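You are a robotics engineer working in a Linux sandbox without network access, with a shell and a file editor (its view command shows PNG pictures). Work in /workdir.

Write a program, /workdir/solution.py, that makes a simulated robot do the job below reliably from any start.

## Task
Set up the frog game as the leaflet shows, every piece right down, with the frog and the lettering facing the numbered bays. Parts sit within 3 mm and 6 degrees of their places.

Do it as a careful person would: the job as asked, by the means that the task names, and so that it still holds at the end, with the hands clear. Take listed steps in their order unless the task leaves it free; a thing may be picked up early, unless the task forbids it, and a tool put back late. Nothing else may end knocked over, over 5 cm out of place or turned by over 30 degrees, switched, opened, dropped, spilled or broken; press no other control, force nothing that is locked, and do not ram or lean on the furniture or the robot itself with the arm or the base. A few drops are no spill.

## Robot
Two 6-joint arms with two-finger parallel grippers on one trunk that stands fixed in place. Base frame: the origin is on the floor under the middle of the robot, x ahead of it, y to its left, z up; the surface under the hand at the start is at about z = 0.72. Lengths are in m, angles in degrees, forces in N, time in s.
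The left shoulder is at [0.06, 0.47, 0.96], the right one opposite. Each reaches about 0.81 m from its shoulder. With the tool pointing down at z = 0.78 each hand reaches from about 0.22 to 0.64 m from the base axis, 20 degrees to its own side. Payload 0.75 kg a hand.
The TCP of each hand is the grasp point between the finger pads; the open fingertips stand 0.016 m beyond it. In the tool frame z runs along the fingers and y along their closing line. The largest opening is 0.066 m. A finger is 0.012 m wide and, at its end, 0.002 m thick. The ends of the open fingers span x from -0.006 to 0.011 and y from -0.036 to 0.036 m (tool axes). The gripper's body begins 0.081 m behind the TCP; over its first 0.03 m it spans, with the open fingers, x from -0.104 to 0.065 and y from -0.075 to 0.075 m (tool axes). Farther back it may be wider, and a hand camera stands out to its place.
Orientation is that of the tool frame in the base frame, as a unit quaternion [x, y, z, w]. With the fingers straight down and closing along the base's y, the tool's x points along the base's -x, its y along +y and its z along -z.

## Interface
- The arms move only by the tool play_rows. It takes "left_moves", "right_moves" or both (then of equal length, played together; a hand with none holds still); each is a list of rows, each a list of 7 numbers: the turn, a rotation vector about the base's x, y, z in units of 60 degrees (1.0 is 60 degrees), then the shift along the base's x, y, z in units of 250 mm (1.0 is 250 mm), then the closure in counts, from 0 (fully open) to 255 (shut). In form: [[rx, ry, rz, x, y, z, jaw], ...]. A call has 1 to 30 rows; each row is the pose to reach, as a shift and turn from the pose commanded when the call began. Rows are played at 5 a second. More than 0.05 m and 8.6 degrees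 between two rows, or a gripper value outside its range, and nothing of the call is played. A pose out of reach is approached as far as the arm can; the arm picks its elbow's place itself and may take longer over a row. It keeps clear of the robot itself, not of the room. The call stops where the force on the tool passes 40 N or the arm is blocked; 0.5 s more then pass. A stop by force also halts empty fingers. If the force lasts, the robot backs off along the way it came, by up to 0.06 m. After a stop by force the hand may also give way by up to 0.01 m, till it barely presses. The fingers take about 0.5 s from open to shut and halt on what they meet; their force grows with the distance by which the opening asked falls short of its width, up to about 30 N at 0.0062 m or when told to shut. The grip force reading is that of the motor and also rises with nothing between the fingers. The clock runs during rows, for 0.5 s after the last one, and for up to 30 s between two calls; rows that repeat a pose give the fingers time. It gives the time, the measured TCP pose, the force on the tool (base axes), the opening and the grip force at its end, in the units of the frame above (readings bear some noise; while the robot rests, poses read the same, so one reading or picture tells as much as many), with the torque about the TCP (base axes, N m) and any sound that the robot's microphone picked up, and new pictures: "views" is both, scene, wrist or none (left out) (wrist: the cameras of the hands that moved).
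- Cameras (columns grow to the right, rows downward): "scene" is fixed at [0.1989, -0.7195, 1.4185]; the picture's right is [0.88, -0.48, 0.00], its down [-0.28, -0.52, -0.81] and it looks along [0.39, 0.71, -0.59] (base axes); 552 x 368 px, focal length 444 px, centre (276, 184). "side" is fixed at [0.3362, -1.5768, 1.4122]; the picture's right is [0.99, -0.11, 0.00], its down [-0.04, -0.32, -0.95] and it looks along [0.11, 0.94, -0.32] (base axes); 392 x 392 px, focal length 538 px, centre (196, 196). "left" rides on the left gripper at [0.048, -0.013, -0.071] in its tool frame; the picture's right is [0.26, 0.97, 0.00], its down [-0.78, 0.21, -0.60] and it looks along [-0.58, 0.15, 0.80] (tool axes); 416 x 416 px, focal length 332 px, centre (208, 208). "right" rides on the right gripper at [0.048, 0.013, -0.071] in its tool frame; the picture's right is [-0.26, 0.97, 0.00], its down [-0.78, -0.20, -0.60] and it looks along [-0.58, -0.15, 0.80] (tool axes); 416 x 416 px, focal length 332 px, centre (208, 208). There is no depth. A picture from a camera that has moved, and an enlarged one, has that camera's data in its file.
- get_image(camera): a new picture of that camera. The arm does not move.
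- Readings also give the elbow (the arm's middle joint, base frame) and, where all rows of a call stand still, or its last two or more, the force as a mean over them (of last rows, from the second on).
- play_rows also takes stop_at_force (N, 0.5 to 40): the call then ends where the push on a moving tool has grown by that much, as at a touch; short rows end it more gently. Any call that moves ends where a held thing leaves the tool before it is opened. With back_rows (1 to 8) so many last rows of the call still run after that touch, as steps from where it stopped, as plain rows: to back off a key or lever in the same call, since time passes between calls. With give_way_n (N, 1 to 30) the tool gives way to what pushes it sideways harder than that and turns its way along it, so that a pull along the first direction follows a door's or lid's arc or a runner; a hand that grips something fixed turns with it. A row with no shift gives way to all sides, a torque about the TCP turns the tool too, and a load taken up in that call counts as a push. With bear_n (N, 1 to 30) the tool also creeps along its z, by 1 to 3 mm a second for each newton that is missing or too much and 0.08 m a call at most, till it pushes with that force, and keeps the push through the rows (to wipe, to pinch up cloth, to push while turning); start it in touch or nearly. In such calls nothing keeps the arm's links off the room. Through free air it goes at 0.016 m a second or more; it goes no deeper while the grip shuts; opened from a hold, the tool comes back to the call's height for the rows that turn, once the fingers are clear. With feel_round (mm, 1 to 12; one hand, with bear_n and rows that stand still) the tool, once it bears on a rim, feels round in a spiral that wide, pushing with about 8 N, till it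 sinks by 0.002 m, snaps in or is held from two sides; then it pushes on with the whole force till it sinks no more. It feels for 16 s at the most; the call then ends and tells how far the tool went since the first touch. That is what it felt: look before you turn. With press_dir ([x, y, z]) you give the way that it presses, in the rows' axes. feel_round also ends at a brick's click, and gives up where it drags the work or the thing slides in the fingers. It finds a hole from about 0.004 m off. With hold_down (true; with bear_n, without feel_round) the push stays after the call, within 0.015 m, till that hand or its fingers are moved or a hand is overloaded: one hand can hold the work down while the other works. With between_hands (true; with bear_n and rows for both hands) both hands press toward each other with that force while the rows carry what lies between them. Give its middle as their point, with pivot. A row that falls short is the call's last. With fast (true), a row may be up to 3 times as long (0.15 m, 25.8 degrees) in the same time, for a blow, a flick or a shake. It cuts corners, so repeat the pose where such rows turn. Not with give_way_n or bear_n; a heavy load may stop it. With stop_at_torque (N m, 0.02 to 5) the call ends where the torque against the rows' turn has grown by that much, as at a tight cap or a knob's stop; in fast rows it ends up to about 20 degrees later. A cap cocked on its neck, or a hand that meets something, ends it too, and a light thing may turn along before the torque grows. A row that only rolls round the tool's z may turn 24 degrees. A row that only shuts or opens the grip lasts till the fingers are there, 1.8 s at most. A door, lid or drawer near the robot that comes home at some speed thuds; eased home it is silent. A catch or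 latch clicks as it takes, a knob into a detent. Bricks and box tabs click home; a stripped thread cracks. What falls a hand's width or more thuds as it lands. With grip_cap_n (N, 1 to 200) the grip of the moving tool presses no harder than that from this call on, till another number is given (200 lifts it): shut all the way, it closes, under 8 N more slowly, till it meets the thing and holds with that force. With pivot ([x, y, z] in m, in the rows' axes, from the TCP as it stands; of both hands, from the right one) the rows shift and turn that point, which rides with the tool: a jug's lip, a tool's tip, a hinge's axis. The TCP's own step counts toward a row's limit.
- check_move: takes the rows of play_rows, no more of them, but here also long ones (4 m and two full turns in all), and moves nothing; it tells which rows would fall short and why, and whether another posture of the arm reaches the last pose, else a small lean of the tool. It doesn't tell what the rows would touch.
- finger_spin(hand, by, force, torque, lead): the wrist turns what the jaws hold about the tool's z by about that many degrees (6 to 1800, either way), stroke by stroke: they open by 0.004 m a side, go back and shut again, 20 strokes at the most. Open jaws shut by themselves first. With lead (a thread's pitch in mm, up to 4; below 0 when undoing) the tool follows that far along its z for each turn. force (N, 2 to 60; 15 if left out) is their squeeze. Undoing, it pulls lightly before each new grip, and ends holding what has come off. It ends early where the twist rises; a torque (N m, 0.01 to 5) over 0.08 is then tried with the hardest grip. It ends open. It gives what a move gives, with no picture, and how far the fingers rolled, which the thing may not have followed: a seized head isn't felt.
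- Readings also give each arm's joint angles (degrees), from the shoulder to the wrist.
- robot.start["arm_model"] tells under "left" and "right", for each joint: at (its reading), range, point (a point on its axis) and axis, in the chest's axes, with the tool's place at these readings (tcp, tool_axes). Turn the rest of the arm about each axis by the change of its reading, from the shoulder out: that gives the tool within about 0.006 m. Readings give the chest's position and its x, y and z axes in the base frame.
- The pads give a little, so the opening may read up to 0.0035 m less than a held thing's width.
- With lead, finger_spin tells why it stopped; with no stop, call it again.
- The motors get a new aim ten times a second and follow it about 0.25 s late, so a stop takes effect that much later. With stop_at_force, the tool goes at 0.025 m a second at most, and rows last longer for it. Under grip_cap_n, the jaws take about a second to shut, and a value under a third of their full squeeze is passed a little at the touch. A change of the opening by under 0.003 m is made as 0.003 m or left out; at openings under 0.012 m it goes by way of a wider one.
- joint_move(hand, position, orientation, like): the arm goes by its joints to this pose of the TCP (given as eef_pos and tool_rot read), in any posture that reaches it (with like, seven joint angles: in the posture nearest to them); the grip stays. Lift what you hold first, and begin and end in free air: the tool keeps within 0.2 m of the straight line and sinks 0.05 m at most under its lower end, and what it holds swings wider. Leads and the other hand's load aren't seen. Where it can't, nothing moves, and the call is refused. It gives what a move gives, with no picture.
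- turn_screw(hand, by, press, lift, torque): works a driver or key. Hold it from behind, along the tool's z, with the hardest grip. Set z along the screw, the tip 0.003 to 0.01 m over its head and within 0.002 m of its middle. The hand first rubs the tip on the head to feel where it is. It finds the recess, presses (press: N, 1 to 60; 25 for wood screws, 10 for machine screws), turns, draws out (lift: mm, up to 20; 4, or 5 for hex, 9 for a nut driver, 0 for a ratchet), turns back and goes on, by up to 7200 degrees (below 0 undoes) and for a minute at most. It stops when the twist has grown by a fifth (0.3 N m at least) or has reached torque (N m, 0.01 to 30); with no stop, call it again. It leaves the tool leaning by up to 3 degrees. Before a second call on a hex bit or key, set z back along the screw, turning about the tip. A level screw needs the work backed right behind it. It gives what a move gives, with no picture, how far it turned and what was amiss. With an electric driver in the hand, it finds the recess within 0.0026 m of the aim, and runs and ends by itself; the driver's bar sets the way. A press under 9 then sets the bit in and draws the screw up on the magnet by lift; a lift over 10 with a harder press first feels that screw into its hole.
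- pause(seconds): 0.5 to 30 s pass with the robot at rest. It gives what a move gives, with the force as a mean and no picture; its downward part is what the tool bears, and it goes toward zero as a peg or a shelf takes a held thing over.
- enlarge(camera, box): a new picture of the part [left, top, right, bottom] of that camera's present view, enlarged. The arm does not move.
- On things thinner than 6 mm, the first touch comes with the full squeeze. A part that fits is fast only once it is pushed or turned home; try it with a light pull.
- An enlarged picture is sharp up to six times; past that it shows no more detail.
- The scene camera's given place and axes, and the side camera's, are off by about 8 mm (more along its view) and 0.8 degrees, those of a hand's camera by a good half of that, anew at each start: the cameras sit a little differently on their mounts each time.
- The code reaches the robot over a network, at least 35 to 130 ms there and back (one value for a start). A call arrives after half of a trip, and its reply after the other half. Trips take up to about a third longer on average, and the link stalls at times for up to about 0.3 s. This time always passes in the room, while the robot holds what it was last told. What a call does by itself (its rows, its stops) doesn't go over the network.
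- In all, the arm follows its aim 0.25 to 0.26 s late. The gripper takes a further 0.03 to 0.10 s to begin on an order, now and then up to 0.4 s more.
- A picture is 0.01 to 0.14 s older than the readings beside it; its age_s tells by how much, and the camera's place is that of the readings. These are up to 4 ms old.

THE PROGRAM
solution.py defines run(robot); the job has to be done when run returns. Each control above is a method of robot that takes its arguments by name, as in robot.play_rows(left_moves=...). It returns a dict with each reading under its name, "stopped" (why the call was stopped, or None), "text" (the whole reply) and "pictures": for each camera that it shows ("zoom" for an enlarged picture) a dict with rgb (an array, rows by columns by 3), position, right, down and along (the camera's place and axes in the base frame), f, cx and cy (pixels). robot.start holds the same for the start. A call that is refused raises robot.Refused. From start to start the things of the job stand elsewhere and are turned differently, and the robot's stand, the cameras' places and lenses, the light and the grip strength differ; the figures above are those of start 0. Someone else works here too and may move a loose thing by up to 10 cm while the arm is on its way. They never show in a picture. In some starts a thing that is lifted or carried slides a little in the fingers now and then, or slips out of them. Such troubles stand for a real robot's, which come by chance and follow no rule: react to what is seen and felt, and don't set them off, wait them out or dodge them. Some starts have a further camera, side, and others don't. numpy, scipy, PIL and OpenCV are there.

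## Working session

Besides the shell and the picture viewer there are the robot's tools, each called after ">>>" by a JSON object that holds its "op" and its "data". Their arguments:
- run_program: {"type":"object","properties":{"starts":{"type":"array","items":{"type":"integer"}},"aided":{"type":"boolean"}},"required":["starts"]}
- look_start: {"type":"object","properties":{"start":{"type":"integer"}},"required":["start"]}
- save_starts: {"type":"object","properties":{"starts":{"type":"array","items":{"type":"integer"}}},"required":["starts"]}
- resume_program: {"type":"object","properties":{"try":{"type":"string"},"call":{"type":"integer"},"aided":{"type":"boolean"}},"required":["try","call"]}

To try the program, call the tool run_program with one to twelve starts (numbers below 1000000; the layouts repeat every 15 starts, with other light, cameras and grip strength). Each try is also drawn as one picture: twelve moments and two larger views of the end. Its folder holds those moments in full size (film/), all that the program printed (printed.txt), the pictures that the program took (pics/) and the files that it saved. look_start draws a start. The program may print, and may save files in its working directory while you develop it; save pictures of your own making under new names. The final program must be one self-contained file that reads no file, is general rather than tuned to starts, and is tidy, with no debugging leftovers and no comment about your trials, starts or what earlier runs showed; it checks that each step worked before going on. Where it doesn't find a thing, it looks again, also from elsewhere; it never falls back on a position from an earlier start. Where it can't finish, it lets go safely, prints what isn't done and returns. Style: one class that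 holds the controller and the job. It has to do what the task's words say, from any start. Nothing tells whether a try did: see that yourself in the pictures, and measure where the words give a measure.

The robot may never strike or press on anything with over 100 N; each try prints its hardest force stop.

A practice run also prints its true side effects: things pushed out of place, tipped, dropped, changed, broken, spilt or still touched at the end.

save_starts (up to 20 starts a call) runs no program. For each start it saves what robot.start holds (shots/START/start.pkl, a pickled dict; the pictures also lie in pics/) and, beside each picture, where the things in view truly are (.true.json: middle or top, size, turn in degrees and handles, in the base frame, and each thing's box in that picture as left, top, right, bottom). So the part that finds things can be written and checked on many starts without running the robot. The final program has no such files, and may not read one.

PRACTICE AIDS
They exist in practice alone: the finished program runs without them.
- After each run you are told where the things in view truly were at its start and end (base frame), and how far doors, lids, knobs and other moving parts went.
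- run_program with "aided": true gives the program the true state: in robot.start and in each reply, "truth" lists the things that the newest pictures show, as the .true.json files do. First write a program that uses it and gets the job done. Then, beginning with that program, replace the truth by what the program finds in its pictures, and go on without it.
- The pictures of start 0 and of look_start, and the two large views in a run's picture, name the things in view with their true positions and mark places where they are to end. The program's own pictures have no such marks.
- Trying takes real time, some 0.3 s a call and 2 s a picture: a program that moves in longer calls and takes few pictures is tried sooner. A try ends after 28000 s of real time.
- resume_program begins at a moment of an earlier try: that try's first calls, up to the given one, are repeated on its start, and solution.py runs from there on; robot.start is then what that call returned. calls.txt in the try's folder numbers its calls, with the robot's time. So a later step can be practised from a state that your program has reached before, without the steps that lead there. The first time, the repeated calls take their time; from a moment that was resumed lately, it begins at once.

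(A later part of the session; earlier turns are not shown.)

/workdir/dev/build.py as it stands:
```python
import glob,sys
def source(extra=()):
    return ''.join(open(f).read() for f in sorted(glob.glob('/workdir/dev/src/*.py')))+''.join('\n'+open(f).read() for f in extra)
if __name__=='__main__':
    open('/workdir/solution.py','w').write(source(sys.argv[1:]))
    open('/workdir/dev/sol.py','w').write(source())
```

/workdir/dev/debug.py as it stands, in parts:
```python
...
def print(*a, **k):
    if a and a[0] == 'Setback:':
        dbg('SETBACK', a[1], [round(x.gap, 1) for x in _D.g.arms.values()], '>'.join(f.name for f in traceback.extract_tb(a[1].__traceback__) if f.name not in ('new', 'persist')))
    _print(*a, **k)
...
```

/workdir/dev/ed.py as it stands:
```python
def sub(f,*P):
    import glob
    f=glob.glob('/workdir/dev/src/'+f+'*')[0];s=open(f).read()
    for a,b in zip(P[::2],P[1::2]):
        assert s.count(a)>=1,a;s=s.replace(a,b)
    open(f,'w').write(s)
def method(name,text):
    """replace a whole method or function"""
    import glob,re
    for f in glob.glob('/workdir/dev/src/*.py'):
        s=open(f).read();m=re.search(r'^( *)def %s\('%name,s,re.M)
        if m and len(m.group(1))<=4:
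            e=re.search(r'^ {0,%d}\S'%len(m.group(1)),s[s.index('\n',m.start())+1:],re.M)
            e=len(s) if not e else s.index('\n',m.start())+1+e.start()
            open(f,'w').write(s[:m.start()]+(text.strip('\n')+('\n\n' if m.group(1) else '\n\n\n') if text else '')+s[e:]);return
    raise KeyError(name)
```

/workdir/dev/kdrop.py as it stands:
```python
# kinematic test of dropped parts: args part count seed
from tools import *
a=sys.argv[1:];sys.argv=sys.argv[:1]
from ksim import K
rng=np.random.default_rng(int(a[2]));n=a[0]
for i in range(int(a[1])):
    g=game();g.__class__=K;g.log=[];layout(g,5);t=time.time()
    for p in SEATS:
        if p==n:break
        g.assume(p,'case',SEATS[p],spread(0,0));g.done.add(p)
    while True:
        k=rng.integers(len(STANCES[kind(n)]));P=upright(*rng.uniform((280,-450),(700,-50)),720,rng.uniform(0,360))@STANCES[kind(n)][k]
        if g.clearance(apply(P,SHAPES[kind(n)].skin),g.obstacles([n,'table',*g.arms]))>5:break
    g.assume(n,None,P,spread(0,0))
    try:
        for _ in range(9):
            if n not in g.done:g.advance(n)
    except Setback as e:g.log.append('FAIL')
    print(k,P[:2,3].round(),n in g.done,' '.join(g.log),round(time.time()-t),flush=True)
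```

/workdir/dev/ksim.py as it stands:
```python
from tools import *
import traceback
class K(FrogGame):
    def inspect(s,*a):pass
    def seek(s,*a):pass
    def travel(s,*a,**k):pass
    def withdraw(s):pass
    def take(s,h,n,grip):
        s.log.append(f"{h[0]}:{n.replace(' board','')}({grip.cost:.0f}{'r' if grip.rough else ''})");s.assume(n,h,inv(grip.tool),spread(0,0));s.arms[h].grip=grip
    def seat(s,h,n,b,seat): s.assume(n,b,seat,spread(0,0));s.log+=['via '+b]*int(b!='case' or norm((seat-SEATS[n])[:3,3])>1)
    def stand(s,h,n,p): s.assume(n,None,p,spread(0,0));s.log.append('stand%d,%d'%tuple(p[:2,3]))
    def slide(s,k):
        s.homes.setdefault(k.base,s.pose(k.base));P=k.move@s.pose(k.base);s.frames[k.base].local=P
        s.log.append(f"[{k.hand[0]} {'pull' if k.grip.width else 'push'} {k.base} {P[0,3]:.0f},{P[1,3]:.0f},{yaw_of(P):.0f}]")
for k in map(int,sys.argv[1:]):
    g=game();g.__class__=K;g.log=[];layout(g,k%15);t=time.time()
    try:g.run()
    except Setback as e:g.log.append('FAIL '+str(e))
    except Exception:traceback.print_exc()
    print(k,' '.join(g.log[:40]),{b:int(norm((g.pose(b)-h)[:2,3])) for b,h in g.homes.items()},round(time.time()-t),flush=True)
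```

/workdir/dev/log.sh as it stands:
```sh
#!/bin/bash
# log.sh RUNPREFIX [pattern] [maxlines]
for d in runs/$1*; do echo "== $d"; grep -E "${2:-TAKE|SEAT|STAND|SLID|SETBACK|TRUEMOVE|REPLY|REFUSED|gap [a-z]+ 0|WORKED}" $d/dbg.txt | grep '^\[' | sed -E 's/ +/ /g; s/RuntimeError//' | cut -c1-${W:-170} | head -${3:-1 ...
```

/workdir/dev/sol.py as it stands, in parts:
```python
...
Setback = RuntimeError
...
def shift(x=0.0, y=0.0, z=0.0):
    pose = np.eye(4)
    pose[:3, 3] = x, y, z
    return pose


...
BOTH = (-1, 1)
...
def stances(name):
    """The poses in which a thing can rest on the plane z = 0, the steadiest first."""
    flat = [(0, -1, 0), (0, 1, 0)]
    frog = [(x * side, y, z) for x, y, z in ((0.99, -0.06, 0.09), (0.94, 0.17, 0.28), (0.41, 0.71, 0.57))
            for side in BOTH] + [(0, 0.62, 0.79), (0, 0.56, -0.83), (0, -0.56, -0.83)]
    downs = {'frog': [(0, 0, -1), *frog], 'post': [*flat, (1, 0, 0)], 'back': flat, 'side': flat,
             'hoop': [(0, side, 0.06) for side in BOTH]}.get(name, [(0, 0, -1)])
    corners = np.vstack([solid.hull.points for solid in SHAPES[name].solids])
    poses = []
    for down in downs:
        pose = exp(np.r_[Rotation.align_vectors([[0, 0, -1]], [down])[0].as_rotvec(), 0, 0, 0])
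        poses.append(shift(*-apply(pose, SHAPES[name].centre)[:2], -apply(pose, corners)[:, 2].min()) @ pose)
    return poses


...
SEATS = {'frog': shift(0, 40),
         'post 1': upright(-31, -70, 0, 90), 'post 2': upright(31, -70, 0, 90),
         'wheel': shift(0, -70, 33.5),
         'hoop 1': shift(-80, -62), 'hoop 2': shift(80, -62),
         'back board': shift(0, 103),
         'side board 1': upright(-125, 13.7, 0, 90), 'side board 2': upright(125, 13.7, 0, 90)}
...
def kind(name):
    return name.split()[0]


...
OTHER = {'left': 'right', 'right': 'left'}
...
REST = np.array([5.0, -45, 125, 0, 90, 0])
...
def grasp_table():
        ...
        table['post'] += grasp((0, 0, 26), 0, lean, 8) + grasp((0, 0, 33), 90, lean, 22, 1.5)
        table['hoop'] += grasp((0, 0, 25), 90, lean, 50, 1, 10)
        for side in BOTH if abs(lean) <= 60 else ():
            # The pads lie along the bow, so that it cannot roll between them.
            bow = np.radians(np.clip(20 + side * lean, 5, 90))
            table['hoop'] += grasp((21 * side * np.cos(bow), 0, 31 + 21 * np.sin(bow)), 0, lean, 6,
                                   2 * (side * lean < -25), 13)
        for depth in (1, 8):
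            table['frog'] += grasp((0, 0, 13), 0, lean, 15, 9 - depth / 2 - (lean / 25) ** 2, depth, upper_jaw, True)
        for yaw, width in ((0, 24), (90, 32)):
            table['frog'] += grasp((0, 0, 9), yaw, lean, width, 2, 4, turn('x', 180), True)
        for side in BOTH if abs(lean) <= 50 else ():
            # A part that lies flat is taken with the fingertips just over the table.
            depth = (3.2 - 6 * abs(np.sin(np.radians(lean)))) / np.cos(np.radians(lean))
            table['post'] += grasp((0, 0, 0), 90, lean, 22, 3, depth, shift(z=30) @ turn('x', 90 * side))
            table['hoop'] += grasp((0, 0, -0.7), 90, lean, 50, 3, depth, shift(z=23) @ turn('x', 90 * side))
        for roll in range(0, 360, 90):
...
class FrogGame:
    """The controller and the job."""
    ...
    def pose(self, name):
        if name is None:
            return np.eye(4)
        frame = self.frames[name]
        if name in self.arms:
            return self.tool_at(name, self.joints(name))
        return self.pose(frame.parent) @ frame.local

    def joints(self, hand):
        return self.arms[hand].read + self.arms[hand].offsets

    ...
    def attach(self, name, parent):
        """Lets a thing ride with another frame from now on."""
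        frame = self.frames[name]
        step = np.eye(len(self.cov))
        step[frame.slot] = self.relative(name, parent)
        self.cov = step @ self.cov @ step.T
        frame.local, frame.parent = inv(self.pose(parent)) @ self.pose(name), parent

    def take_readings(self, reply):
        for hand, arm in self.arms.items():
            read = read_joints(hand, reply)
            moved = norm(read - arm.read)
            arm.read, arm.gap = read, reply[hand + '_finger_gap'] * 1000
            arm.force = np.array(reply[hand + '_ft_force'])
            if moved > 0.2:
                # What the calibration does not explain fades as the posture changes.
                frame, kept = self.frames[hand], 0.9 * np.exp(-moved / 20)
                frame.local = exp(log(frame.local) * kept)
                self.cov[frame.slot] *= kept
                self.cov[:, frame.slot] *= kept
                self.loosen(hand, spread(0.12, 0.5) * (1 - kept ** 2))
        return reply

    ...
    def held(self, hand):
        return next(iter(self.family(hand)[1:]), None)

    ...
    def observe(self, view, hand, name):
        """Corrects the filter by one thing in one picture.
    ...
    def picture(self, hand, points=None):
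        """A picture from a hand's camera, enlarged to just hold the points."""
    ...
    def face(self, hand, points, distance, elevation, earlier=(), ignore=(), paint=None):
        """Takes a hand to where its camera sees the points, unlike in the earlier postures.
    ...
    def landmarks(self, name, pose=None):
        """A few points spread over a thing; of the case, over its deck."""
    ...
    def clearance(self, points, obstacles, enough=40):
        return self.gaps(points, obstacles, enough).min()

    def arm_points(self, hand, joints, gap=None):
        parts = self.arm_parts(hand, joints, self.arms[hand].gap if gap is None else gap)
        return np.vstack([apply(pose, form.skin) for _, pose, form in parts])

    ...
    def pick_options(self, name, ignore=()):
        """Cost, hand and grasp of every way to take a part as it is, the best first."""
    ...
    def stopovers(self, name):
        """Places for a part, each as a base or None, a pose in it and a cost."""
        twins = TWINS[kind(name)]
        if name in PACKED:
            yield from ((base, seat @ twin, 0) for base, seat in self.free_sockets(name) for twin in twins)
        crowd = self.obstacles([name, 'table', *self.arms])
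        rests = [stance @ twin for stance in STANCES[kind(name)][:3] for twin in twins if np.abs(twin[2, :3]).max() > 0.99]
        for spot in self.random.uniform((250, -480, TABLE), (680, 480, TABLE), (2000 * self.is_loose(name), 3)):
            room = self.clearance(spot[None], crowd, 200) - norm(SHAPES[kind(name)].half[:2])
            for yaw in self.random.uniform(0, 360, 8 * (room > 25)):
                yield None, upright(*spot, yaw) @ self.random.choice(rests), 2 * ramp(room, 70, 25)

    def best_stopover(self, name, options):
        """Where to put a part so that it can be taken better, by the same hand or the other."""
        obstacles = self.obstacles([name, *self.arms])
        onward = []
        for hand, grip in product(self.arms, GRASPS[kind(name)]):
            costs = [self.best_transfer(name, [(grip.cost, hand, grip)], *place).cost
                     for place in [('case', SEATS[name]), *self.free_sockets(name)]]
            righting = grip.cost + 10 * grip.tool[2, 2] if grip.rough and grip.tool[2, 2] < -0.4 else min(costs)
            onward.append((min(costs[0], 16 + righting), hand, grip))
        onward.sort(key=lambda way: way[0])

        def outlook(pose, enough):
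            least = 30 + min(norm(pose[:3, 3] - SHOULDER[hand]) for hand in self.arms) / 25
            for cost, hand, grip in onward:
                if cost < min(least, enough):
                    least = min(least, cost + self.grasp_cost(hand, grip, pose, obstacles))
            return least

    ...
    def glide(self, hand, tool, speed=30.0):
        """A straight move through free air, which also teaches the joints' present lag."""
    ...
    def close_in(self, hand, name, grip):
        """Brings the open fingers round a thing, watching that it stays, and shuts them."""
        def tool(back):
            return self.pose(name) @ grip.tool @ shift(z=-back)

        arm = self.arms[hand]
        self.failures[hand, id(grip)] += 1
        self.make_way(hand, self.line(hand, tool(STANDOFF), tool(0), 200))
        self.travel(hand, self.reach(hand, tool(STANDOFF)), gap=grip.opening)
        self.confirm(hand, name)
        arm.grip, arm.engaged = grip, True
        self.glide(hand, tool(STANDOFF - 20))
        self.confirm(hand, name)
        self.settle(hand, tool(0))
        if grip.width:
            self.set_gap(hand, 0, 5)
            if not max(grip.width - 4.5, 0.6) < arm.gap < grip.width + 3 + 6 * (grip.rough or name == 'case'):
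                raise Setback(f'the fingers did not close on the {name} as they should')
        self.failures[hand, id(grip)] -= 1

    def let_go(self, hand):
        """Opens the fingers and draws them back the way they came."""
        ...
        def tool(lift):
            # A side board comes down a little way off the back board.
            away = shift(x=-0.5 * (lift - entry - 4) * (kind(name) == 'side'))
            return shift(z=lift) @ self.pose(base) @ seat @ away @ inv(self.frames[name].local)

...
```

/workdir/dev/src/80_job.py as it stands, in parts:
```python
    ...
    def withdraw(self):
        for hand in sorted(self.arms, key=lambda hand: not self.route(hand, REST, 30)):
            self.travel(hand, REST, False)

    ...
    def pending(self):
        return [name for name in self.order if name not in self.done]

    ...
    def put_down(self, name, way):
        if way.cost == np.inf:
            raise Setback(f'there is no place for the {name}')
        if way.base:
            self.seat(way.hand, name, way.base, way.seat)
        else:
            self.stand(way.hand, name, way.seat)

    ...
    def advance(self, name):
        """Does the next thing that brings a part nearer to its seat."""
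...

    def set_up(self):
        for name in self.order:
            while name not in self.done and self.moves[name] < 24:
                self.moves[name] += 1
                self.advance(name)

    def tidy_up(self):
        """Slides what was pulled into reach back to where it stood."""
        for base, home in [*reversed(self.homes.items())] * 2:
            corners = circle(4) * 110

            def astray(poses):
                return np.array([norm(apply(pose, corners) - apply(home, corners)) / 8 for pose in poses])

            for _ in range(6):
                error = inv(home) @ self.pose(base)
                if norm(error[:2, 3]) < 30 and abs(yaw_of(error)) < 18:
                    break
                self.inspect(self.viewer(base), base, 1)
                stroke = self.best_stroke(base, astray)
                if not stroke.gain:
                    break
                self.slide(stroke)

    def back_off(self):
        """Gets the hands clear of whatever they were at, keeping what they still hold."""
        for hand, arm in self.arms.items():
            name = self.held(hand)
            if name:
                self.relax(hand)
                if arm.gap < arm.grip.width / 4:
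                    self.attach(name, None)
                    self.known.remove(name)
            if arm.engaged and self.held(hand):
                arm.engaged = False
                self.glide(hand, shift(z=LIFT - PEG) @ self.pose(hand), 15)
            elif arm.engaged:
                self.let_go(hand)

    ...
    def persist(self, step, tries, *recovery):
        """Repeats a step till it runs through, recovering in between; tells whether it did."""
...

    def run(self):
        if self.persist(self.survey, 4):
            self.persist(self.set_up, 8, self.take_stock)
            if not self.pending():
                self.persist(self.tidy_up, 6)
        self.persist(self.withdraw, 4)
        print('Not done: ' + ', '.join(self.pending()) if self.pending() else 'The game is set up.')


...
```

>>> {"op": "resume_program", "data": {"try": "028_start150", "call": 82, "aided": true}}

```text
start 150: the program ran to its end; ended at 519 s after 114 calls; force stops 0; side effects: none; picture: runs/030_start150/film.png
truly, at the start (base frame, m): frog game case middle [0.503, 0.09, 0.751], turned 3.0 degrees; back board middle [0.582, 0.418, 0.795], turned -75.0 degrees; side board middle [0.529, 0.404, 0.778], turned -75.0 degrees; side board middle [0.476, 0.389, 0.778], turned -75.0 degrees; brass hoop middle [0.443, -0.202, 0.763], turned -108.0 degrees; mill post middle [0.527, -0.203, 0.758], turned -108.0 degrees; brass hoop middle [0.416, -0.288, 0.763], turned -108.0 degrees; mill post middle [0.512, -0.25, 0.758], turned -108.0 degrees; mill wheel middle [0.53, -0.09, 0.735], turned -174.0 degrees; iron frog middle [0.779, -0.27, 0.765], turned 12.0 degrees; fittings block middle [0.472, -0.259, 0.731], turned -108.0 degrees; board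 rack middle [0.529, 0.404, 0.731], turned -75.0 degrees
truly, at the end (base frame, m): frog game case middle [0.368, 0.023, 0.751], turned 14.0 degrees; back board middle [0.582, 0.418, 0.795], turned -75.0 degrees; side board middle [0.529, 0.404, 0.778], turned -75.0 degrees; side board middle [0.476, 0.389, 0.778], turned -75.0 degrees; brass hoop middle [0.443, -0.202, 0.763], turned -108.0 degrees; mill post middle [0.527, -0.203, 0.758], turned -108.0 degrees; brass hoop middle [0.416, -0.288, 0.763], turned -108.0 degrees; mill post middle [0.512, -0.25, 0.758], turned -108.0 degrees; mill wheel middle [0.53, -0.09, 0.735], turned -174.0 degrees; iron frog middle [0.36, 0.056, 0.812], turned 13.0 degrees; fittings block middle [0.472, -0.259, 0.731], turned -108.0 degrees; board rack middle [0.529, 0.404, 0.731], turned -75.0 degrees; leaflet middle [0.818, 0.082, 0.853], turned -74.0 degrees
Setback: the right arm was stopped
Setback: the frog has turned in the fingers
calls 196 pics 30 cpu 21
```

```bash
cd /workdir && W=150 dev/log.sh 030 'TAKE|STAND|SEAT|SETBACK|REPLY|gap [a-z]+ 0|TRUEMOVE|DISCOVER' 24; cut -c1-130 tmp/k2.txt
```

```text
== runs/030_start150
[84 230s] TAKE right frog w 24 cost 4.56 z [ 0.53 0.6 -0.6 ] (632.9,-424.7,764.6 y-96.4)
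[92 254s] gap right 0 23.8
[94 261s] STAND right frog (609.6,-446.3,748.3 y98.2)
[106 292s] TRUEMOVE frog [ 624. -412. 790.] [ 624. -411. 746.] 106.0 95
[106 292s] TAKE right frog w 15 cost 5.0 z [ 0.16 -0.41 -0.9 ] (610.9,-446.5,749.0 y107.1)
[115 318s] gap right 0 12.9
[118 328s] REPLY play_rows stopped in row 9 (right hand): the held thing left the tool; the commanded pose is now the measured one {'stopped in row 9 
[118 328s] SETBACK the right arm was stopped [66.0, 0.0] frog>advance>fetch>take>glide>follow
[124 339s] TRUEMOVE frog [ 624. -411. 746.] [ 573. -359. 746.] 118.0 95
[128 346s] DISCOVER #9 right frog True err [-5.1 -5.9 -0.5] yaw -3.4 tilt 95 2.5s
[138 364s] TAKE right frog w 15 cost 5.0 z [ 0.23 -0.37 -0.9 ] (566.5,-394.9,748.2 y115.5)
[146 387s] gap right 0 14.9
[150 402s] SETBACK the frog has turned in the fingers [66.0, 14.9] frog>advance>fetch>take>check_hold
[153 407s] STAND right frog (593.4,-485.0,735.0 y-178.2)
[165 439s] TRUEMOVE frog [ 599. -473. 812.] [ 602. -472. 765.] -176.0 0
[165 439s] TAKE right frog w 41 cost 1.44 z [ 0.03 -0.5 -0.87] (595.3,-484.4,735.0 y-176.2)
[173 458s] gap right 0 40.3
[175 465s] SEAT right frog case (355.7,57.6,782.0 y13.2)
4 [ 651. -382.] True r:frog(6r) stand596,-363 r:frog(5r) stand609,-457 r:frog(1) 6
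2 [ 582. -264.] True r:frog(6r) stand596,-363 r:frog(5r) stand609,-457 r:frog(1) 7
1 [ 524. -164.] True r:frog(8r) stand613,-498 r:frog(5r) stand645,-420 r:frog(1) 6
7 [ 303. -216.] True r:frog(3r) stand270,-389 r:frog(5r) stand516,-192 r:frog(1) 9
5 [ 522. -149.] False FAIL 7
5 [ 594. -128.] False FAIL 8
8 [ 623. -384.] True r:frog(1) 0
2 [ 670. -112.] False FAIL 0
2 [ 617. -364.] True r:frog(6r) stand596,-363 r:frog(5r) stand609,-457 r:frog(1) 7
1 [ 521. -470.] True r:frog(8r) stand613,-498 r:frog(5r) stand645,-420 r:frog(1) 6
4 [644. -71.] True r:frog(5r) stand667,-320 r:frog(1) 3
7 [ 594. -167.] False FAIL 7
```

```bash
cd /workdir && cat runs/02[1-9]*/dbg.txt runs/019*/dbg.txt | awk '/TAKE|SLIDE/{for(i=1;i<=NF;i++) if($i=="w") w=$(i+1)} /gap [a-z]+ 0 /{a[w]=a[w]" "$NF} END{for(k in a) print k":"a[k]}' | python3 -c "
import sys
for l in sys.stdin:
    k,v=l.split(':');v=sorted(map(float,v.split()));print(k,len(v),v[:3],v[-3:])"
cat > tmp/e.py <<'E'
import sys;sys.path.insert(0,'dev')
from ed import *
sub('20',"""    frog = [(x * side, y, z) for x, y, z in ((0.99, -0.06, 0.09), (0.94, 0.17, 0.28), (0.41, 0.71, 0.57))
            for side in BOTH] + [(0, 0.62, 0.79), (0, 0.56, -0.83), (0, -0.56, -0.83)]
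""","""    frog = [(0, 0.62, 0.79)] + [down for side in BOTH for down in (
        (0.99 * side, -0.06, 0.09), (0.94 * side, 0.17, 0.28), (0.41 * side, 0.71, 0.57), (0, 0.56 * side, -0.83))]
    frog[1:] = sorted(frog[1:], key=lambda down: -abs(down[0]))
""")
sub('20',"""    frog = [(0, 0.62, 0.79)] + [down for side in BOTH for down in (
        (0.99 * side, -0.06, 0.09), (0.94 * side, 0.17, 0.28), (0.41 * side, 0.71, 0.57), (0, 0.56 * side, -0.83))]
    frog[1:] = sorted(frog[1:], key=lambda down: -abs(down[0]))
""","""    flanks = [(x * side, y, z) for x, y, z in ((0.99, -0.06, 0.09), (0.94, 0.17, 0.28), (0.41, 0.68, 0.61))
              for side in BOTH]
    frog = [(0, 0, -1), (0, 0.62, 0.79), *flanks, (0, 0.56, -0.83), (0, -0.56, -0.83)]
""","'frog': [(0, 0, -1), *frog],","'frog': frog,","0, lean, 15, 9 -","0, lean, 16.3, 9 -")
sub('50',"STANCES[kind(name)][:3]","STANCES[kind(name)][:4]","if grip.rough and grip.tool[2, 2] < -0.4 else","if grip.rough and 0.6 < abs(grip.tool[0, 2]) < 0.8 else","least = 30 +","least = 40 +")
sub('30',"""    def take_readings(""","""    def lose(self, name):
        self.attach(name, None)
        self.known.discard(name)
        self.done.discard(name)

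    def take_readings(""")
sub('70',"""            if not max(grip.width - 4.5, 0.6) < arm.gap < grip.width + 3 + 6 * (grip.rough or name == 'case'):
""","""            if arm.gap < grip.width / 4 and name in self.pending():
                self.lose(name)
            if not max(0.9 * grip.width - 1.6, 0.6) < arm.gap < grip.width + 3 + 6 * (grip.rough or name == 'case'):
""")
sub('80',"""                    self.attach(name, None)
                    self.known.remove(name)
""","""                    self.lose(name)
""")
method('set_up','''
    def set_up(self):
        while self.pending() and self.moves[self.pending()[0]] < 24:
            self.moves[self.pending()[0]] += 1
            self.advance(self.pending()[0])
            if not self.pending():
                self.review()

    def review(self):
        """Looks the game over from both sides; what has left its seat is to be done again."""
        points = np.vstack([self.landmarks(name)[:5] for name in SEATS])
        sightings = {name: [] for name in SEATS}
        for hand in self.arms:
            self.travel(OTHER[hand], REST, False)
            if self.face(hand, points, (340, 480), (40, 70), ignore=SEATS):
                view = self.picture(hand)
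                for name in SEATS if self.observe(view, hand, 'case') else ():
                    sightings[name].append(self.observe(view, hand, name) or self.observe(
                        self.picture(hand, self.landmarks(name)), hand, name))
        for name in SEATS:
            if sightings[name] == [False, False]:
                self.lose(name)
            elif (self.frames[name].local - SEATS[name])[2, 3] > 2.5:
                self.done.remove(name)
        if self.pending():
            raise Setback('out of place: ' + ', '.join(self.pending()))
''')
import re
s=open('dev/src/80_job.py').read()
i=s.index("    def run(self):")
s=s[:i]+'''    def put_aside(self):
        for name in filter(None, map(self.held, self.arms)):
            self.put_down(name, self.best_stopover(name, self.pick_options(name)))

    def clear_hands(self):
        """Lowers what is still held on to whatever lies below, lets go and withdraws."""
        for hand in filter(self.held, self.arms):
            name = self.held(hand)
            obstacles = self.obstacles([hand, name])
            skin = np.vstack([self.arm_points(hand, self.joints(hand)), self.landmarks(name)])
            drop = next(drop for drop in range(0, 900, 3) if self.clearance(skin - [0, 0, drop], obstacles) < 5)
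            self.glide(hand, shift(z=-drop) @ self.pose(hand))
            self.attach(name, None)
            self.let_go(hand)
        self.withdraw()

    def run(self):
        if self.persist(self.survey, 4):
            self.persist(self.set_up, 14, self.take_stock)
            self.persist(self.put_aside, 3)
            self.persist(self.tidy_up, 6)
        self.persist(self.clear_hands, 4)
        print('Not done: ' + ', '.join(self.pending()) if self.pending() else 'The game is set up.')


def run(robot):
    FrogGame(robot).run()
'''
open('dev/src/80_job.py','w').write(s)
E
python3 tmp/e.py; sed -i 's/    def seek(s,\*a):pass/    def seek(s,*a):pass\n    def review(s):pass/' dev/ksim.py; export OMP_NUM_THREADS=1; timeout 500 python3 dev/kdrop.py frog 6 1 | cut -c1-130; python3 dev/build.py dev/debug.py
```

```text
35.92 1 [16.2] [16.2]
2.3 5 [1.3, 1.4, 1.5] [1.5, 1.5, 1.5]
0 94 [0.0, 0.0, 0.0] [0.0, 0.0, 0.0]
6 15 [4.4, 4.4, 4.6] [4.9, 4.9, 5.1]
8 22 [6.8, 6.8, 7.0] [7.5, 7.5, 7.5]
9 25 [7.9, 7.9, 8.0] [8.5, 8.5, 8.7]
15 12 [14.3, 14.8, 14.8] [14.9, 14.9, 14.9]
22 2 [21.3, 21.3] [21.3, 21.3]
24 3 [23.8, 23.8, 23.8] [23.8, 23.8, 23.8]
30 5 [26.4, 27.3, 27.4] [27.4, 27.5, 27.6]
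35 6 [31.9, 31.9, 32.0] [32.2, 33.0, 33.0]
39 49 [37.6, 37.6, 37.7] [39.4, 39.7, 40.5]
41 28 [39.7, 39.8, 39.8] [50.9, 51.0, 51.8]
43 4 [37.7, 37.7, 37.7] [37.7, 37.7, 37.7]
46 6 [43.5, 43.5, 43.6] [43.6, 43.9, 44.0]
54 4 [51.3, 51.6, 51.7] [51.6, 51.7, 52.6]
4 [ 708. -401.] True r:frog(5r) stand655,-373 r:frog(1) 2
2 [ 572. -206.] False FAIL 0
7 [ 318. -222.] True r:frog(6r) stand596,-363 r:frog(5r) stand609,-457 r:frog(1) 6
5 [ 476. -172.] True r:frog(8r) stand596,-363 r:frog(5r) stand609,-457 r:frog(1) 6
5 [ 556. -163.] True r:frog(6r) stand596,-363 r:frog(5r) stand609,-457 r:frog(1) 6
8 [ 623. -384.] True r:frog(1) 0
```

>>> {"op": "run_program", "data": {"starts": [166,167,168,169,170,171,172,173,174,175,176,177], "aided": true}}

```text
start 166: the program ran to its end; ended at 1185 s after 470 calls; force stops 0; side effects: none; picture: runs/031_start166/film.png
truly, at the start (base frame, m): frog game case middle [0.47, -0.042, 0.751], turned 80.0 degrees; back board middle [0.716, 0.306, 0.795], turned -79.0 degrees; side board middle [0.662, 0.295, 0.778], turned -79.0 degrees; side board middle [0.608, 0.284, 0.778], turned -79.0 degrees; brass hoop middle [0.514, -0.284, 0.763], turned -100.0 degrees; mill post middle [0.597, -0.274, 0.758], turned -100.0 degrees; brass hoop middle [0.498, -0.373, 0.763], turned -100.0 degrees; mill post middle [0.589, -0.323, 0.758], turned -100.0 degrees; mill wheel middle [0.702, -0.284, 0.735], turned 16.0 degrees; iron frog middle [0.405, -0.281, 0.765], turned -14.0 degrees; fittings block middle [0.551, -0.337, 0.731], turned -100.0 degrees
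truly, at the end (base frame, m): frog game case middle [0.485, -0.029, 0.751], turned 95.0 degrees; back board middle [0.383, -0.037, 0.834], turned 95.0 degrees; side board middle [0.461, 0.095, 0.817], turned -175.0 degrees; side board middle [0.482, -0.155, 0.817], turned -175.0 degrees; brass hoop middle [0.553, -0.103, 0.802], turned 95.0 degrees; mill post middle [0.557, -0.054, 0.797], turned -85.0 degrees; brass hoop middle [0.54, 0.056, 0.802], turned -85.0 degrees; mill post middle [0.552, 0.008, 0.797], turned -85.0 degrees; mill wheel middle [0.554, -0.022, 0.816], turned 95.0 degrees; iron frog middle [0.452, -0.031, 0.812], turned 95.0 degrees
The game is set up.
calls 470 pics 144 cpu 40

start 167: the program ran to its end; ended at 1181 s after 484 calls; force stops 0; side effects: none; picture: runs/031_start167/film.png
truly, at the start (base frame, m): frog game case middle [0.536, -0.022, 0.751], turned -91.0 degrees; back board middle [0.594, 0.265, 0.795], turned -106.0 degrees; side board middle [0.542, 0.28, 0.778], turned -106.0 degrees; side board middle [0.489, 0.295, 0.778], turned -106.0 degrees; brass hoop middle [0.386, -0.232, 0.763], turned -92.0 degrees; mill post middle [0.467, -0.21, 0.758], turned -92.0 degrees; brass hoop middle [0.383, -0.322, 0.763], turned -92.0 degrees; mill post middle [0.465, -0.26, 0.758], turned -92.0 degrees; mill wheel middle [0.735, -0.305, 0.735], turned 77.0 degrees; iron frog middle [0.566, -0.394, 0.765], turned -89.0 degrees; fittings block middle [0.43, -0.279, 0.731], turned -92.0 degrees
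truly, at the end (base frame, m): frog game case middle [0.546, -0.017, 0.751], turned -106.0 degrees; back board middle [0.645, -0.045, 0.834], turned -106.0 degrees; side board middle [0.525, -0.141, 0.817], turned -16.0 degrees; side board middle [0.593, 0.099, 0.817], turned -16.0 degrees; brass hoop middle [0.508, 0.077, 0.802], turned -106.0 degrees; mill post middle [0.487, 0.032, 0.797], turned -106.0 degrees; brass hoop middle [0.464, -0.077, 0.802], turned 74.0 degrees; mill post middle [0.47, -0.028, 0.797], turned 74.0 degrees; mill wheel middle [0.479, 0.003, 0.816], turned 74.0 degrees; iron frog middle [0.578, -0.026, 0.812], turned -106.0 degrees; fittings block middle [0.429, -0.279, 0.731], turned -92.0 degrees
Setback: the back board is not where it was
The game is set up.
calls 484 pics 149 cpu 47

start 168: the program ran to its end; ended at 1580 s after 628 calls; force stops 3, the hardest at 40 N; side effects: none; picture: runs/031_start168/film.png
truly, at the start (base frame, m): frog game case middle [0.553, 0.032, 0.751], turned 6.0 degrees; back board middle [0.504, 0.311, 0.795], turned -93.0 degrees; side board middle [0.449, 0.315, 0.778], turned -93.0 degrees; side board middle [0.394, 0.318, 0.778], turned -93.0 degrees; brass hoop middle [0.465, -0.19, 0.763], turned -121.0 degrees; mill post middle [0.547, -0.21, 0.758], turned -121.0 degrees; brass hoop middle [0.419, -0.267, 0.763], turned -121.0 degrees; mill post middle [0.521, -0.253, 0.758], turned -121.0 degrees; mill wheel middle [0.673, -0.159, 0.735], turned -85.0 degrees; iron frog middle [0.746, -0.279, 0.765], turned -151.0 degrees
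truly, at the end (base frame, m): frog game case middle [0.534, 0.053, 0.751], turned -11.0 degrees; back board middle [0.553, 0.153, 0.834], turned -11.0 degrees; side board middle [0.66, 0.043, 0.817], turned 79.0 degrees; side board middle [0.414, 0.089, 0.817], turned 79.0 degrees; brass hoop middle [0.444, 0.007, 0.802], turned -11.0 degrees; mill post middle [0.491, -0.011, 0.797], turned -11.0 degrees; brass hoop middle [0.601, -0.023, 0.802], turned 169.0 degrees; mill post middle [0.551, -0.022, 0.797], turned -11.0 degrees; mill wheel middle [0.521, -0.017, 0.816], turned -11.0 degrees; iron frog middle [0.54, 0.086, 0.812], turned -11.0 degrees; board rack middle [0.449, 0.315, 0.731], turned -93.0 degrees
Setback: the right arm was stopped
The game is set up.
calls 628 pics 184 cpu 83

start 169: the program ran to its end; ended at 1204 s after 484 calls; force stops 0; side effects: none; picture: runs/031_start169/film.png
truly, at the start (base frame, m): frog game case middle [0.385, 0.062, 0.751], turned 177.0 degrees; back board middle [0.576, 0.388, 0.795], turned -97.0 degrees; side board middle [0.522, 0.395, 0.778], turned -97.0 degrees; side board middle [0.467, 0.402, 0.778], turned -97.0 degrees; brass hoop middle [0.449, -0.135, 0.763], turned -98.0 degrees; mill post middle [0.531, -0.121, 0.758], turned -98.0 degrees; brass hoop middle [0.437, -0.225, 0.763], turned -98.0 degrees; mill post middle [0.525, -0.171, 0.758], turned -98.0 degrees; mill wheel middle [0.647, -0.213, 0.735], turned 112.0 degrees; iron frog middle [0.57, -0.329, 0.765], turned -75.0 degrees; fittings block middle [0.487, -0.186, 0.731], turned -98.0 degrees; board rack middle [0.522, 0.395, 0.731], turned -97.0 degrees
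truly, at the end (base frame, m): frog game case middle [0.371, 0.06, 0.751], turned -178.0 degrees; back board middle [0.374, -0.043, 0.834], turned -178.0 degrees; side board middle [0.247, 0.044, 0.817], turned -88.0 degrees; side board middle [0.497, 0.051, 0.817], turned -88.0 degrees; brass hoop middle [0.449, 0.125, 0.802], turned -178.0 degrees; mill post middle [0.4, 0.131, 0.797], turned 2.0 degrees; brass hoop middle [0.289, 0.12, 0.802], turned 2.0 degrees; mill post middle [0.338, 0.129, 0.797], turned 2.0 degrees; mill wheel middle [0.369, 0.129, 0.816], turned 2.0 degrees; iron frog middle [0.372, 0.027, 0.812], turned -178.0 degrees
The game is set up.
calls 484 pics 147 cpu 47

start 170: the program ran to its end; ended at 1337 s after 536 calls; force stops 0; side effects: none; picture: runs/031_start170/film.png
truly, at the start (base frame, m): frog game case middle [0.373, -0.011, 0.751], turned 14.0 degrees; back board middle [0.678, 0.289, 0.795], turned -73.0 degrees; side board middle [0.625, 0.273, 0.778], turned -73.0 degrees; side board middle [0.572, 0.258, 0.778], turned -73.0 degrees; brass hoop middle [0.432, -0.296, 0.763], turned -127.0 degrees; mill post middle [0.51, -0.325, 0.758], turned -127.0 degrees; brass hoop middle [0.377, -0.367, 0.763], turned -127.0 degrees; mill post middle [0.48, -0.364, 0.758], turned -127.0 degrees; mill wheel middle [0.677, -0.196, 0.735], turned -158.0 degrees; iron frog middle [0.65, -0.399, 0.765], turned -64.0 degrees; fittings block middle [0.44, -0.359, 0.731], turned -127.0 degrees; board rack middle [0.625, 0.273, 0.731], turned -73.0 degrees
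truly, at the end (base frame, m): frog game case middle [0.327, 0.091, 0.751], turned 7.0 degrees; back board middle [0.315, 0.194, 0.834], turned 7.0 degrees; side board middle [0.45, 0.12, 0.817], turned 97.0 degrees; side board middle [0.202, 0.091, 0.817], turned 97.0 degrees; brass hoop middle [0.255, 0.021, 0.802], turned -173.0 degrees; mill post middle [0.304, 0.018, 0.797], turned 7.0 degrees; brass hoop middle [0.414, 0.039, 0.802], turned 7.0 degrees; mill post middle [0.366, 0.025, 0.797], turned 7.0 degrees; mill wheel middle [0.336, 0.021, 0.816], turned -173.0 degrees; iron frog middle [0.323, 0.125, 0.812], turned 6.0 degrees; fittings block middle [0.44, -0.359, 0.731], turned -127.0 degrees
Setback: the back board is not right down
Setback: the back board is not where it was
Setback: the left arm was stopped
Setback: the left arm was stopped
Setback: the left arm was stopped
Setback: the left arm was stopped
Setback: the left arm was stopped
Setback: the left arm was stopped
The game is set up.
calls 536 pics 164 cpu 66

start 171: the program ran to its end; ended at 1395 s after 558 calls; force stops 1, the hardest at 40 N; side effects: none; picture: runs/031_start171/film.png
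truly, at the start (base frame, m): frog game case middle [0.474, 0.082, 0.751], turned -169.0 degrees; back board middle [0.724, 0.354, 0.795], turned -98.0 degrees; side board middle [0.67, 0.361, 0.778], turned -98.0 degrees; side board middle [0.615, 0.368, 0.778], turned -98.0 degrees; brass hoop middle [0.585, -0.232, 0.763], turned -85.0 degrees; mill post middle [0.663, -0.2, 0.758], turned -85.0 degrees; brass hoop middle [0.593, -0.321, 0.763], turned -85.0 degrees; mill post middle [0.667, -0.25, 0.758], turned -85.0 degrees; mill wheel middle [0.405, -0.141, 0.735], turned -91.0 degrees; iron frog middle [0.456, -0.292, 0.765], turned -48.0 degrees
truly, at the end (base frame, m): frog game case middle [0.476, 0.084, 0.751], turned 162.0 degrees; back board middle [0.444, -0.014, 0.834], turned 162.0 degrees; side board middle [0.353, 0.11, 0.817], turned -108.0 degrees; side board middle [0.591, 0.033, 0.817], turned -108.0 degrees; brass hoop middle [0.571, 0.119, 0.802], turned 162.0 degrees; mill post middle [0.527, 0.141, 0.797], turned -18.0 degrees; brass hoop middle [0.419, 0.168, 0.802], turned 162.0 degrees; mill post middle [0.468, 0.16, 0.797], turned -18.0 degrees; mill wheel middle [0.498, 0.15, 0.816], turned 162.0 degrees; iron frog middle [0.465, 0.052, 0.812], turned 162.0 degrees
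Setback: the post 1 did not go in
The game is set up.
calls 558 pics 167 cpu 49

start 172: the program ran to its end; ended at 1110 s after 467 calls; force stops 0; side effects: none; picture: runs/031_start172/film.png
truly, at the start (base frame, m): frog game case middle [0.547, 0.036, 0.751], turned -95.0 degrees; back board middle [0.53, 0.361, 0.795], turned -93.0 degrees; side board middle [0.476, 0.364, 0.778], turned -93.0 degrees; side board middle [0.421, 0.367, 0.778], turned -93.0 degrees; brass hoop middle [0.45, -0.202, 0.763], turned -98.0 degrees; mill post middle [0.533, -0.188, 0.758], turned -98.0 degrees; brass hoop middle [0.438, -0.291, 0.763], turned -98.0 degrees; mill post middle [0.526, -0.237, 0.758], turned -98.0 degrees; mill wheel middle [0.672, -0.223, 0.735], turned 69.0 degrees; iron frog middle [0.284, 0.004, 0.765], turned 97.0 degrees; board rack middle [0.476, 0.364, 0.731], turned -93.0 degrees; fittings block middle [0.489, -0.252, 0.731], turned -98.0 degrees
truly, at the end (base frame, m): frog game case middle [0.539, 0.028, 0.751], turned -93.0 degrees; back board middle [0.642, 0.022, 0.834], turned -93.0 degrees; side board middle [0.545, -0.097, 0.817], turned -3.0 degrees; side board middle [0.559, 0.152, 0.817], turned -3.0 degrees; brass hoop middle [0.481, 0.111, 0.802], turned -93.0 degrees; mill post middle [0.47, 0.063, 0.797], turned -93.0 degrees; brass hoop middle [0.472, -0.048, 0.802], turned 87.0 degrees; mill post middle [0.467, 0.001, 0.797], turned -93.0 degrees; mill wheel middle [0.469, 0.032, 0.816], turned 87.0 degrees; iron frog middle [0.573, 0.026, 0.812], turned -93.0 degrees; board rack middle [0.484, 0.37, 0.731], turned -91.0 degrees
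Setback: the back board is not where it was
The game is set up.
calls 467 pics 147 cpu 40

start 173: the program ran to its end; ended at 1456 s after 592 calls; force stops 2, the hardest at 40 N; side effects: none; picture: runs/031_start173/film.png
truly, at the start (base frame, m): frog game case middle [0.336, 0.105, 0.751], turned -107.0 degrees; back board middle [0.549, 0.424, 0.795], turned -93.0 degrees; side board middle [0.494, 0.427, 0.778], turned -93.0 degrees; side board middle [0.439, 0.43, 0.778], turned -93.0 degrees; brass hoop middle [0.537, -0.105, 0.763], turned -88.0 degrees; mill post middle [0.616, -0.077, 0.758], turned -88.0 degrees; brass hoop middle [0.541, -0.195, 0.763], turned -88.0 degrees; mill post middle [0.618, -0.127, 0.758], turned -88.0 degrees; mill wheel middle [0.536, 0.057, 0.735], turned -104.0 degrees; iron frog middle [0.307, -0.197, 0.765], turned 175.0 degrees
truly, at the end (base frame, m): frog game case middle [0.334, 0.123, 0.751], turned -108.0 degrees; back board middle [0.432, 0.091, 0.834], turned -108.0 degrees; side board middle [0.309, 0.0, 0.817], turned -18.0 degrees; side board middle [0.385, 0.238, 0.817], turned -18.0 degrees; brass hoop middle [0.3, 0.218, 0.802], turned -108.0 degrees; mill post middle [0.277, 0.174, 0.797], turned -108.0 degrees; brass hoop middle [0.251, 0.065, 0.802], turned 72.0 degrees; mill post middle [0.258, 0.114, 0.797], turned -108.0 degrees; mill wheel middle [0.268, 0.143, 0.816], turned -108.0 degrees; iron frog middle [0.366, 0.112, 0.812], turned -108.0 degrees; board rack middle [0.493, 0.427, 0.731], turned -93.0 degrees
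Setback: the right arm was stopped
Setback: the wheel did not go in
The game is set up.
calls 592 pics 174 cpu 48

start 174: the program ran to its end; ended at 1647 s after 785 calls; force stops 0; side effects: frog frog on the floor; picture: runs/031_start174/film.png
truly, at the start (base frame, m): frog game case middle [0.556, 0.105, 0.751], turned 97.0 degrees; back board middle [0.647, 0.426, 0.795], turned -75.0 degrees; side board middle [0.594, 0.412, 0.778], turned -75.0 degrees; side board middle [0.541, 0.398, 0.778], turned -75.0 degrees; brass hoop middle [0.45, -0.118, 0.763], turned -97.0 degrees; mill post middle [0.532, -0.103, 0.758], turned -97.0 degrees; brass hoop middle [0.439, -0.207, 0.763], turned -97.0 degrees; mill post middle [0.526, -0.153, 0.758], turned -97.0 degrees; mill wheel middle [0.707, -0.224, 0.735], turned -169.0 degrees; iron frog middle [0.582, -0.34, 0.765], turned -101.0 degrees; fittings block middle [0.489, -0.168, 0.731], turned -97.0 degrees
truly, at the end (base frame, m): frog game case middle [0.552, 0.096, 0.751], turned 100.0 degrees; back board middle [0.647, 0.426, 0.795], turned -75.0 degrees; side board middle [0.594, 0.412, 0.778], turned -75.0 degrees; side board middle [0.541, 0.398, 0.778], turned -75.0 degrees; brass hoop middle [0.455, -0.122, 0.763], turned -98.0 degrees; mill post middle [0.537, -0.108, 0.758], turned -98.0 degrees; brass hoop middle [0.443, -0.211, 0.763], turned -98.0 degrees; mill post middle [0.53, -0.158, 0.758], turned -98.0 degrees; mill wheel middle [0.707, -0.224, 0.735], turned -169.0 degrees; iron frog middle [0.841, -0.046, 0.025], turned -70.0 degrees
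Setback: the fingers did not close on the frog as they should
Setback: the fingers did not close on the frog as they should
Setback: the frog is not where it was
Setback: the right arm was stopped
Setback: cannot find: frog
Setback: cannot find: frog
Setback: cannot find: frog
Setback: cannot find: frog
Setback: cannot find: frog
Setback: cannot find: frog
Setback: cannot find: frog
Setback: cannot find: frog
Setback: cannot find: frog
Setback: cannot find: frog
Not done: frog, post 2, post 1, wheel, hoop 2, hoop 1, back board, side board 1, side board 2
calls 785 pics 338 cpu 261

start 175: the program ran to its end; ended at 1910 s after 770 calls; force stops 2, the hardest at 40 N; side effects: none; picture: runs/031_start175/film.png
truly, at the start (base frame, m): frog game case middle [0.467, 0.123, 0.751], turned -172.0 degrees; back board middle [0.645, 0.413, 0.795], turned -101.0 degrees; side board middle [0.591, 0.423, 0.778], turned -101.0 degrees; side board middle [0.537, 0.434, 0.778], turned -101.0 degrees; brass hoop middle [0.388, -0.156, 0.763], turned -99.0 degrees; mill post middle [0.471, -0.144, 0.758], turned -99.0 degrees; brass hoop middle [0.373, -0.245, 0.763], turned -99.0 degrees; mill post middle [0.463, -0.194, 0.758], turned -99.0 degrees; mill wheel middle [0.597, -0.261, 0.735], turned 81.0 degrees; iron frog middle [0.581, -0.093, 0.765], turned 31.0 degrees; fittings block middle [0.425, -0.208, 0.731], turned -99.0 degrees; board rack middle [0.591, 0.423, 0.731], turned -101.0 degrees
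truly, at the end (base frame, m): frog game case middle [0.463, 0.131, 0.751], turned -170.0 degrees; back board middle [0.481, 0.029, 0.834], turned -170.0 degrees; side board middle [0.342, 0.096, 0.817], turned -80.0 degrees; side board middle [0.589, 0.139, 0.817], turned -80.0 degrees; brass hoop middle [0.531, 0.205, 0.802], turned -170.0 degrees; mill post middle [0.482, 0.204, 0.797], turned 10.0 degrees; brass hoop middle [0.374, 0.178, 0.802], turned -170.0 degrees; mill post middle [0.421, 0.194, 0.797], turned 10.0 degrees; mill wheel middle [0.451, 0.198, 0.816], turned 10.0 degrees; iron frog middle [0.469, 0.097, 0.812], turned -170.0 degrees
Setback: the right arm was stopped
The game is set up.
calls 770 pics 212 cpu 79

start 176: the program ran to its end; ended at 1109 s after 459 calls; force stops 0; side effects: none; picture: runs/031_start176/film.png
truly, at the start (base frame, m): frog game case middle [0.478, 0.019, 0.751], turned -91.0 degrees; back board middle [0.508, 0.355, 0.795], turned -108.0 degrees; side board middle [0.456, 0.372, 0.778], turned -108.0 degrees; side board middle [0.404, 0.389, 0.778], turned -108.0 degrees; brass hoop middle [0.4, -0.213, 0.763], turned -90.0 degrees; mill post middle [0.48, -0.188, 0.758], turned -90.0 degrees; brass hoop middle [0.4, -0.303, 0.763], turned -90.0 degrees; mill post middle [0.48, -0.238, 0.758], turned -90.0 degrees; mill wheel middle [0.584, -0.241, 0.735], turned -82.0 degrees; iron frog middle [0.766, -0.259, 0.765], turned -116.0 degrees; fittings block middle [0.445, -0.258, 0.731], turned -90.0 degrees; board rack middle [0.456, 0.372, 0.731], turned -108.0 degrees; leaflet middle [0.783, 0.021, 0.853], turned -86.0 degrees
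truly, at the end (base frame, m): frog game case middle [0.474, 0.02, 0.751], turned -78.0 degrees; back board middle [0.575, 0.042, 0.834], turned -78.0 degrees; side board middle [0.514, -0.099, 0.817], turned 12.0 degrees; side board middle [0.461, 0.145, 0.817], turned 12.0 degrees; brass hoop middle [0.396, 0.085, 0.802], turned -78.0 degrees; mill post middle [0.399, 0.036, 0.797], turned 103.0 degrees; brass hoop middle [0.43, -0.071, 0.802], turned 102.0 degrees; mill post middle [0.413, -0.024, 0.797], turned -78.0 degrees; mill wheel middle [0.406, 0.006, 0.816], turned -78.0 degrees; iron frog middle [0.507, 0.028, 0.812], turned -78.0 degrees; board rack middle [0.456, 0.372, 0.731], turned -108.0 degrees; fittings block middle [0.445, -0.258, 0.731], turned -90.0 degrees
The game is set up.
calls 459 pics 143 cpu 45

start 177: the program ran to its end; ended at 1019 s after 413 calls; force stops 0; side effects: none; picture: runs/031_start177/film.png
truly, at the start (base frame, m): frog game case middle [0.38, 0.058, 0.751], turned -99.0 degrees; back board middle [0.574, 0.37, 0.795], turned -109.0 degrees; side board middle [0.521, 0.387, 0.778], turned -109.0 degrees; side board middle [0.469, 0.405, 0.778], turned -109.0 degrees; brass hoop middle [0.579, -0.245, 0.763], turned -82.0 degrees; mill post middle [0.655, -0.209, 0.758], turned -82.0 degrees; brass hoop middle [0.591, -0.334, 0.763], turned -82.0 degrees; mill post middle [0.662, -0.259, 0.758], turned -82.0 degrees; mill wheel middle [0.458, -0.198, 0.735], turned -78.0 degrees; iron frog middle [0.319, -0.173, 0.765], turned 168.0 degrees; board rack middle [0.521, 0.387, 0.731], turned -109.0 degrees
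truly, at the end (base frame, m): frog game case middle [0.379, 0.06, 0.751], turned -105.0 degrees; back board middle [0.478, 0.032, 0.834], turned -106.0 degrees; side board middle [0.358, -0.065, 0.817], turned -16.0 degrees; side board middle [0.425, 0.176, 0.817], turned -16.0 degrees; brass hoop middle [0.34, 0.153, 0.802], turned -105.0 degrees; mill post middle [0.32, 0.108, 0.797], turned -105.0 degrees; brass hoop middle [0.298, -0.001, 0.802], turned -106.0 degrees; mill post middle [0.303, 0.048, 0.797], turned -106.0 degrees; mill wheel middle [0.312, 0.078, 0.816], turned -106.0 degrees; iron frog middle [0.411, 0.05, 0.812], turned -105.0 degrees
Setback: the post 2 did not go in
The game is set up.
calls 413 pics 135 cpu 36
```

```bash
cd /workdir && mkdir -p keep && cp -r dev/src keep/src_031 && cp dev/sol.py keep/sol_031.py; W=190 dev/log.sh 031_start174 'TAKE|STAND|SEAT|SETBACK|gap [a-z]+ 0|TRUEMOVE frog|settle right' 26 | tail -20
```

```text
[92 241s] gap right 0 40.3
[94 248s] STAND right frog (584.9,-414.0,735.0 y164.4)
[106 278s] TRUEMOVE frog [ 586. -413. 812.] [ 589. -411. 765.] 164.0 0
[106 278s] TAKE right frog w 41 cost 1.44 z [ 0.14 0.48 -0.87] (586.2,-414.9,735.0 y164.2)
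[113 295s] settle right [-0.37 -0.81 0.26] [ 0.04 -0.33 -0.15] [ -5. 46. 79. 37. 55. -101.]
[114 297s] gap right 0 51.2
[114 297s] SETBACK the fingers did not close on the frog as they should [66.0, 51.2] set_up>advance>fetch>take>close_in
[130 325s] TAKE right frog w 41 cost 1.44 z [ 0.14 0.48 -0.87] (586.4,-415.1,735.1 y164.0)
[136 336s] settle right [-0.81 0.18 -0.54] [ 0.11 -0.04 0.2 ] [ -5. 46. 80. 37. 54. -101.]
[137 338s] gap right 0 51.2
[137 338s] SETBACK the fingers did not close on the frog as they should [66.0, 51.2] set_up>advance>fetch>take>close_in
[153 367s] TAKE right frog w 41 cost 0.64 z [ 0.1 0.33 -0.94] (586.5,-415.0,735.2 y163.6)
[156 372s] TRUEMOVE frog [ 589. -410. 765.] [ 685. -459. 746.] 21.0 136
[156 372s] SETBACK the frog is not where it was [66.0, 56.7] set_up>advance>fetch>take>close_in>confirm
[158 376s] TRUEMOVE frog [ 685. -459. 746.] [ 677. -458. 744.] 21.0 142
[172 402s] TAKE right frog w 24 cost 9.84 z [ 0.8 0.54 -0.26] (684.3,-477.8,765.9 y21.4)
[181 427s] settle right [ 0.55 -1.49 -0.02] [0.15 0.18 0.22] [ -15. 59. 82. 115. 53. -105.]
[182 429s] gap right 0 23.7
[184 436s] STAND right frog (423.6,-506.1,748.3 y-88.8)
[196 468s] TRUEMOVE frog [ 412. -479. 792.] [ 414. -479. 745.] -80.0 96
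```

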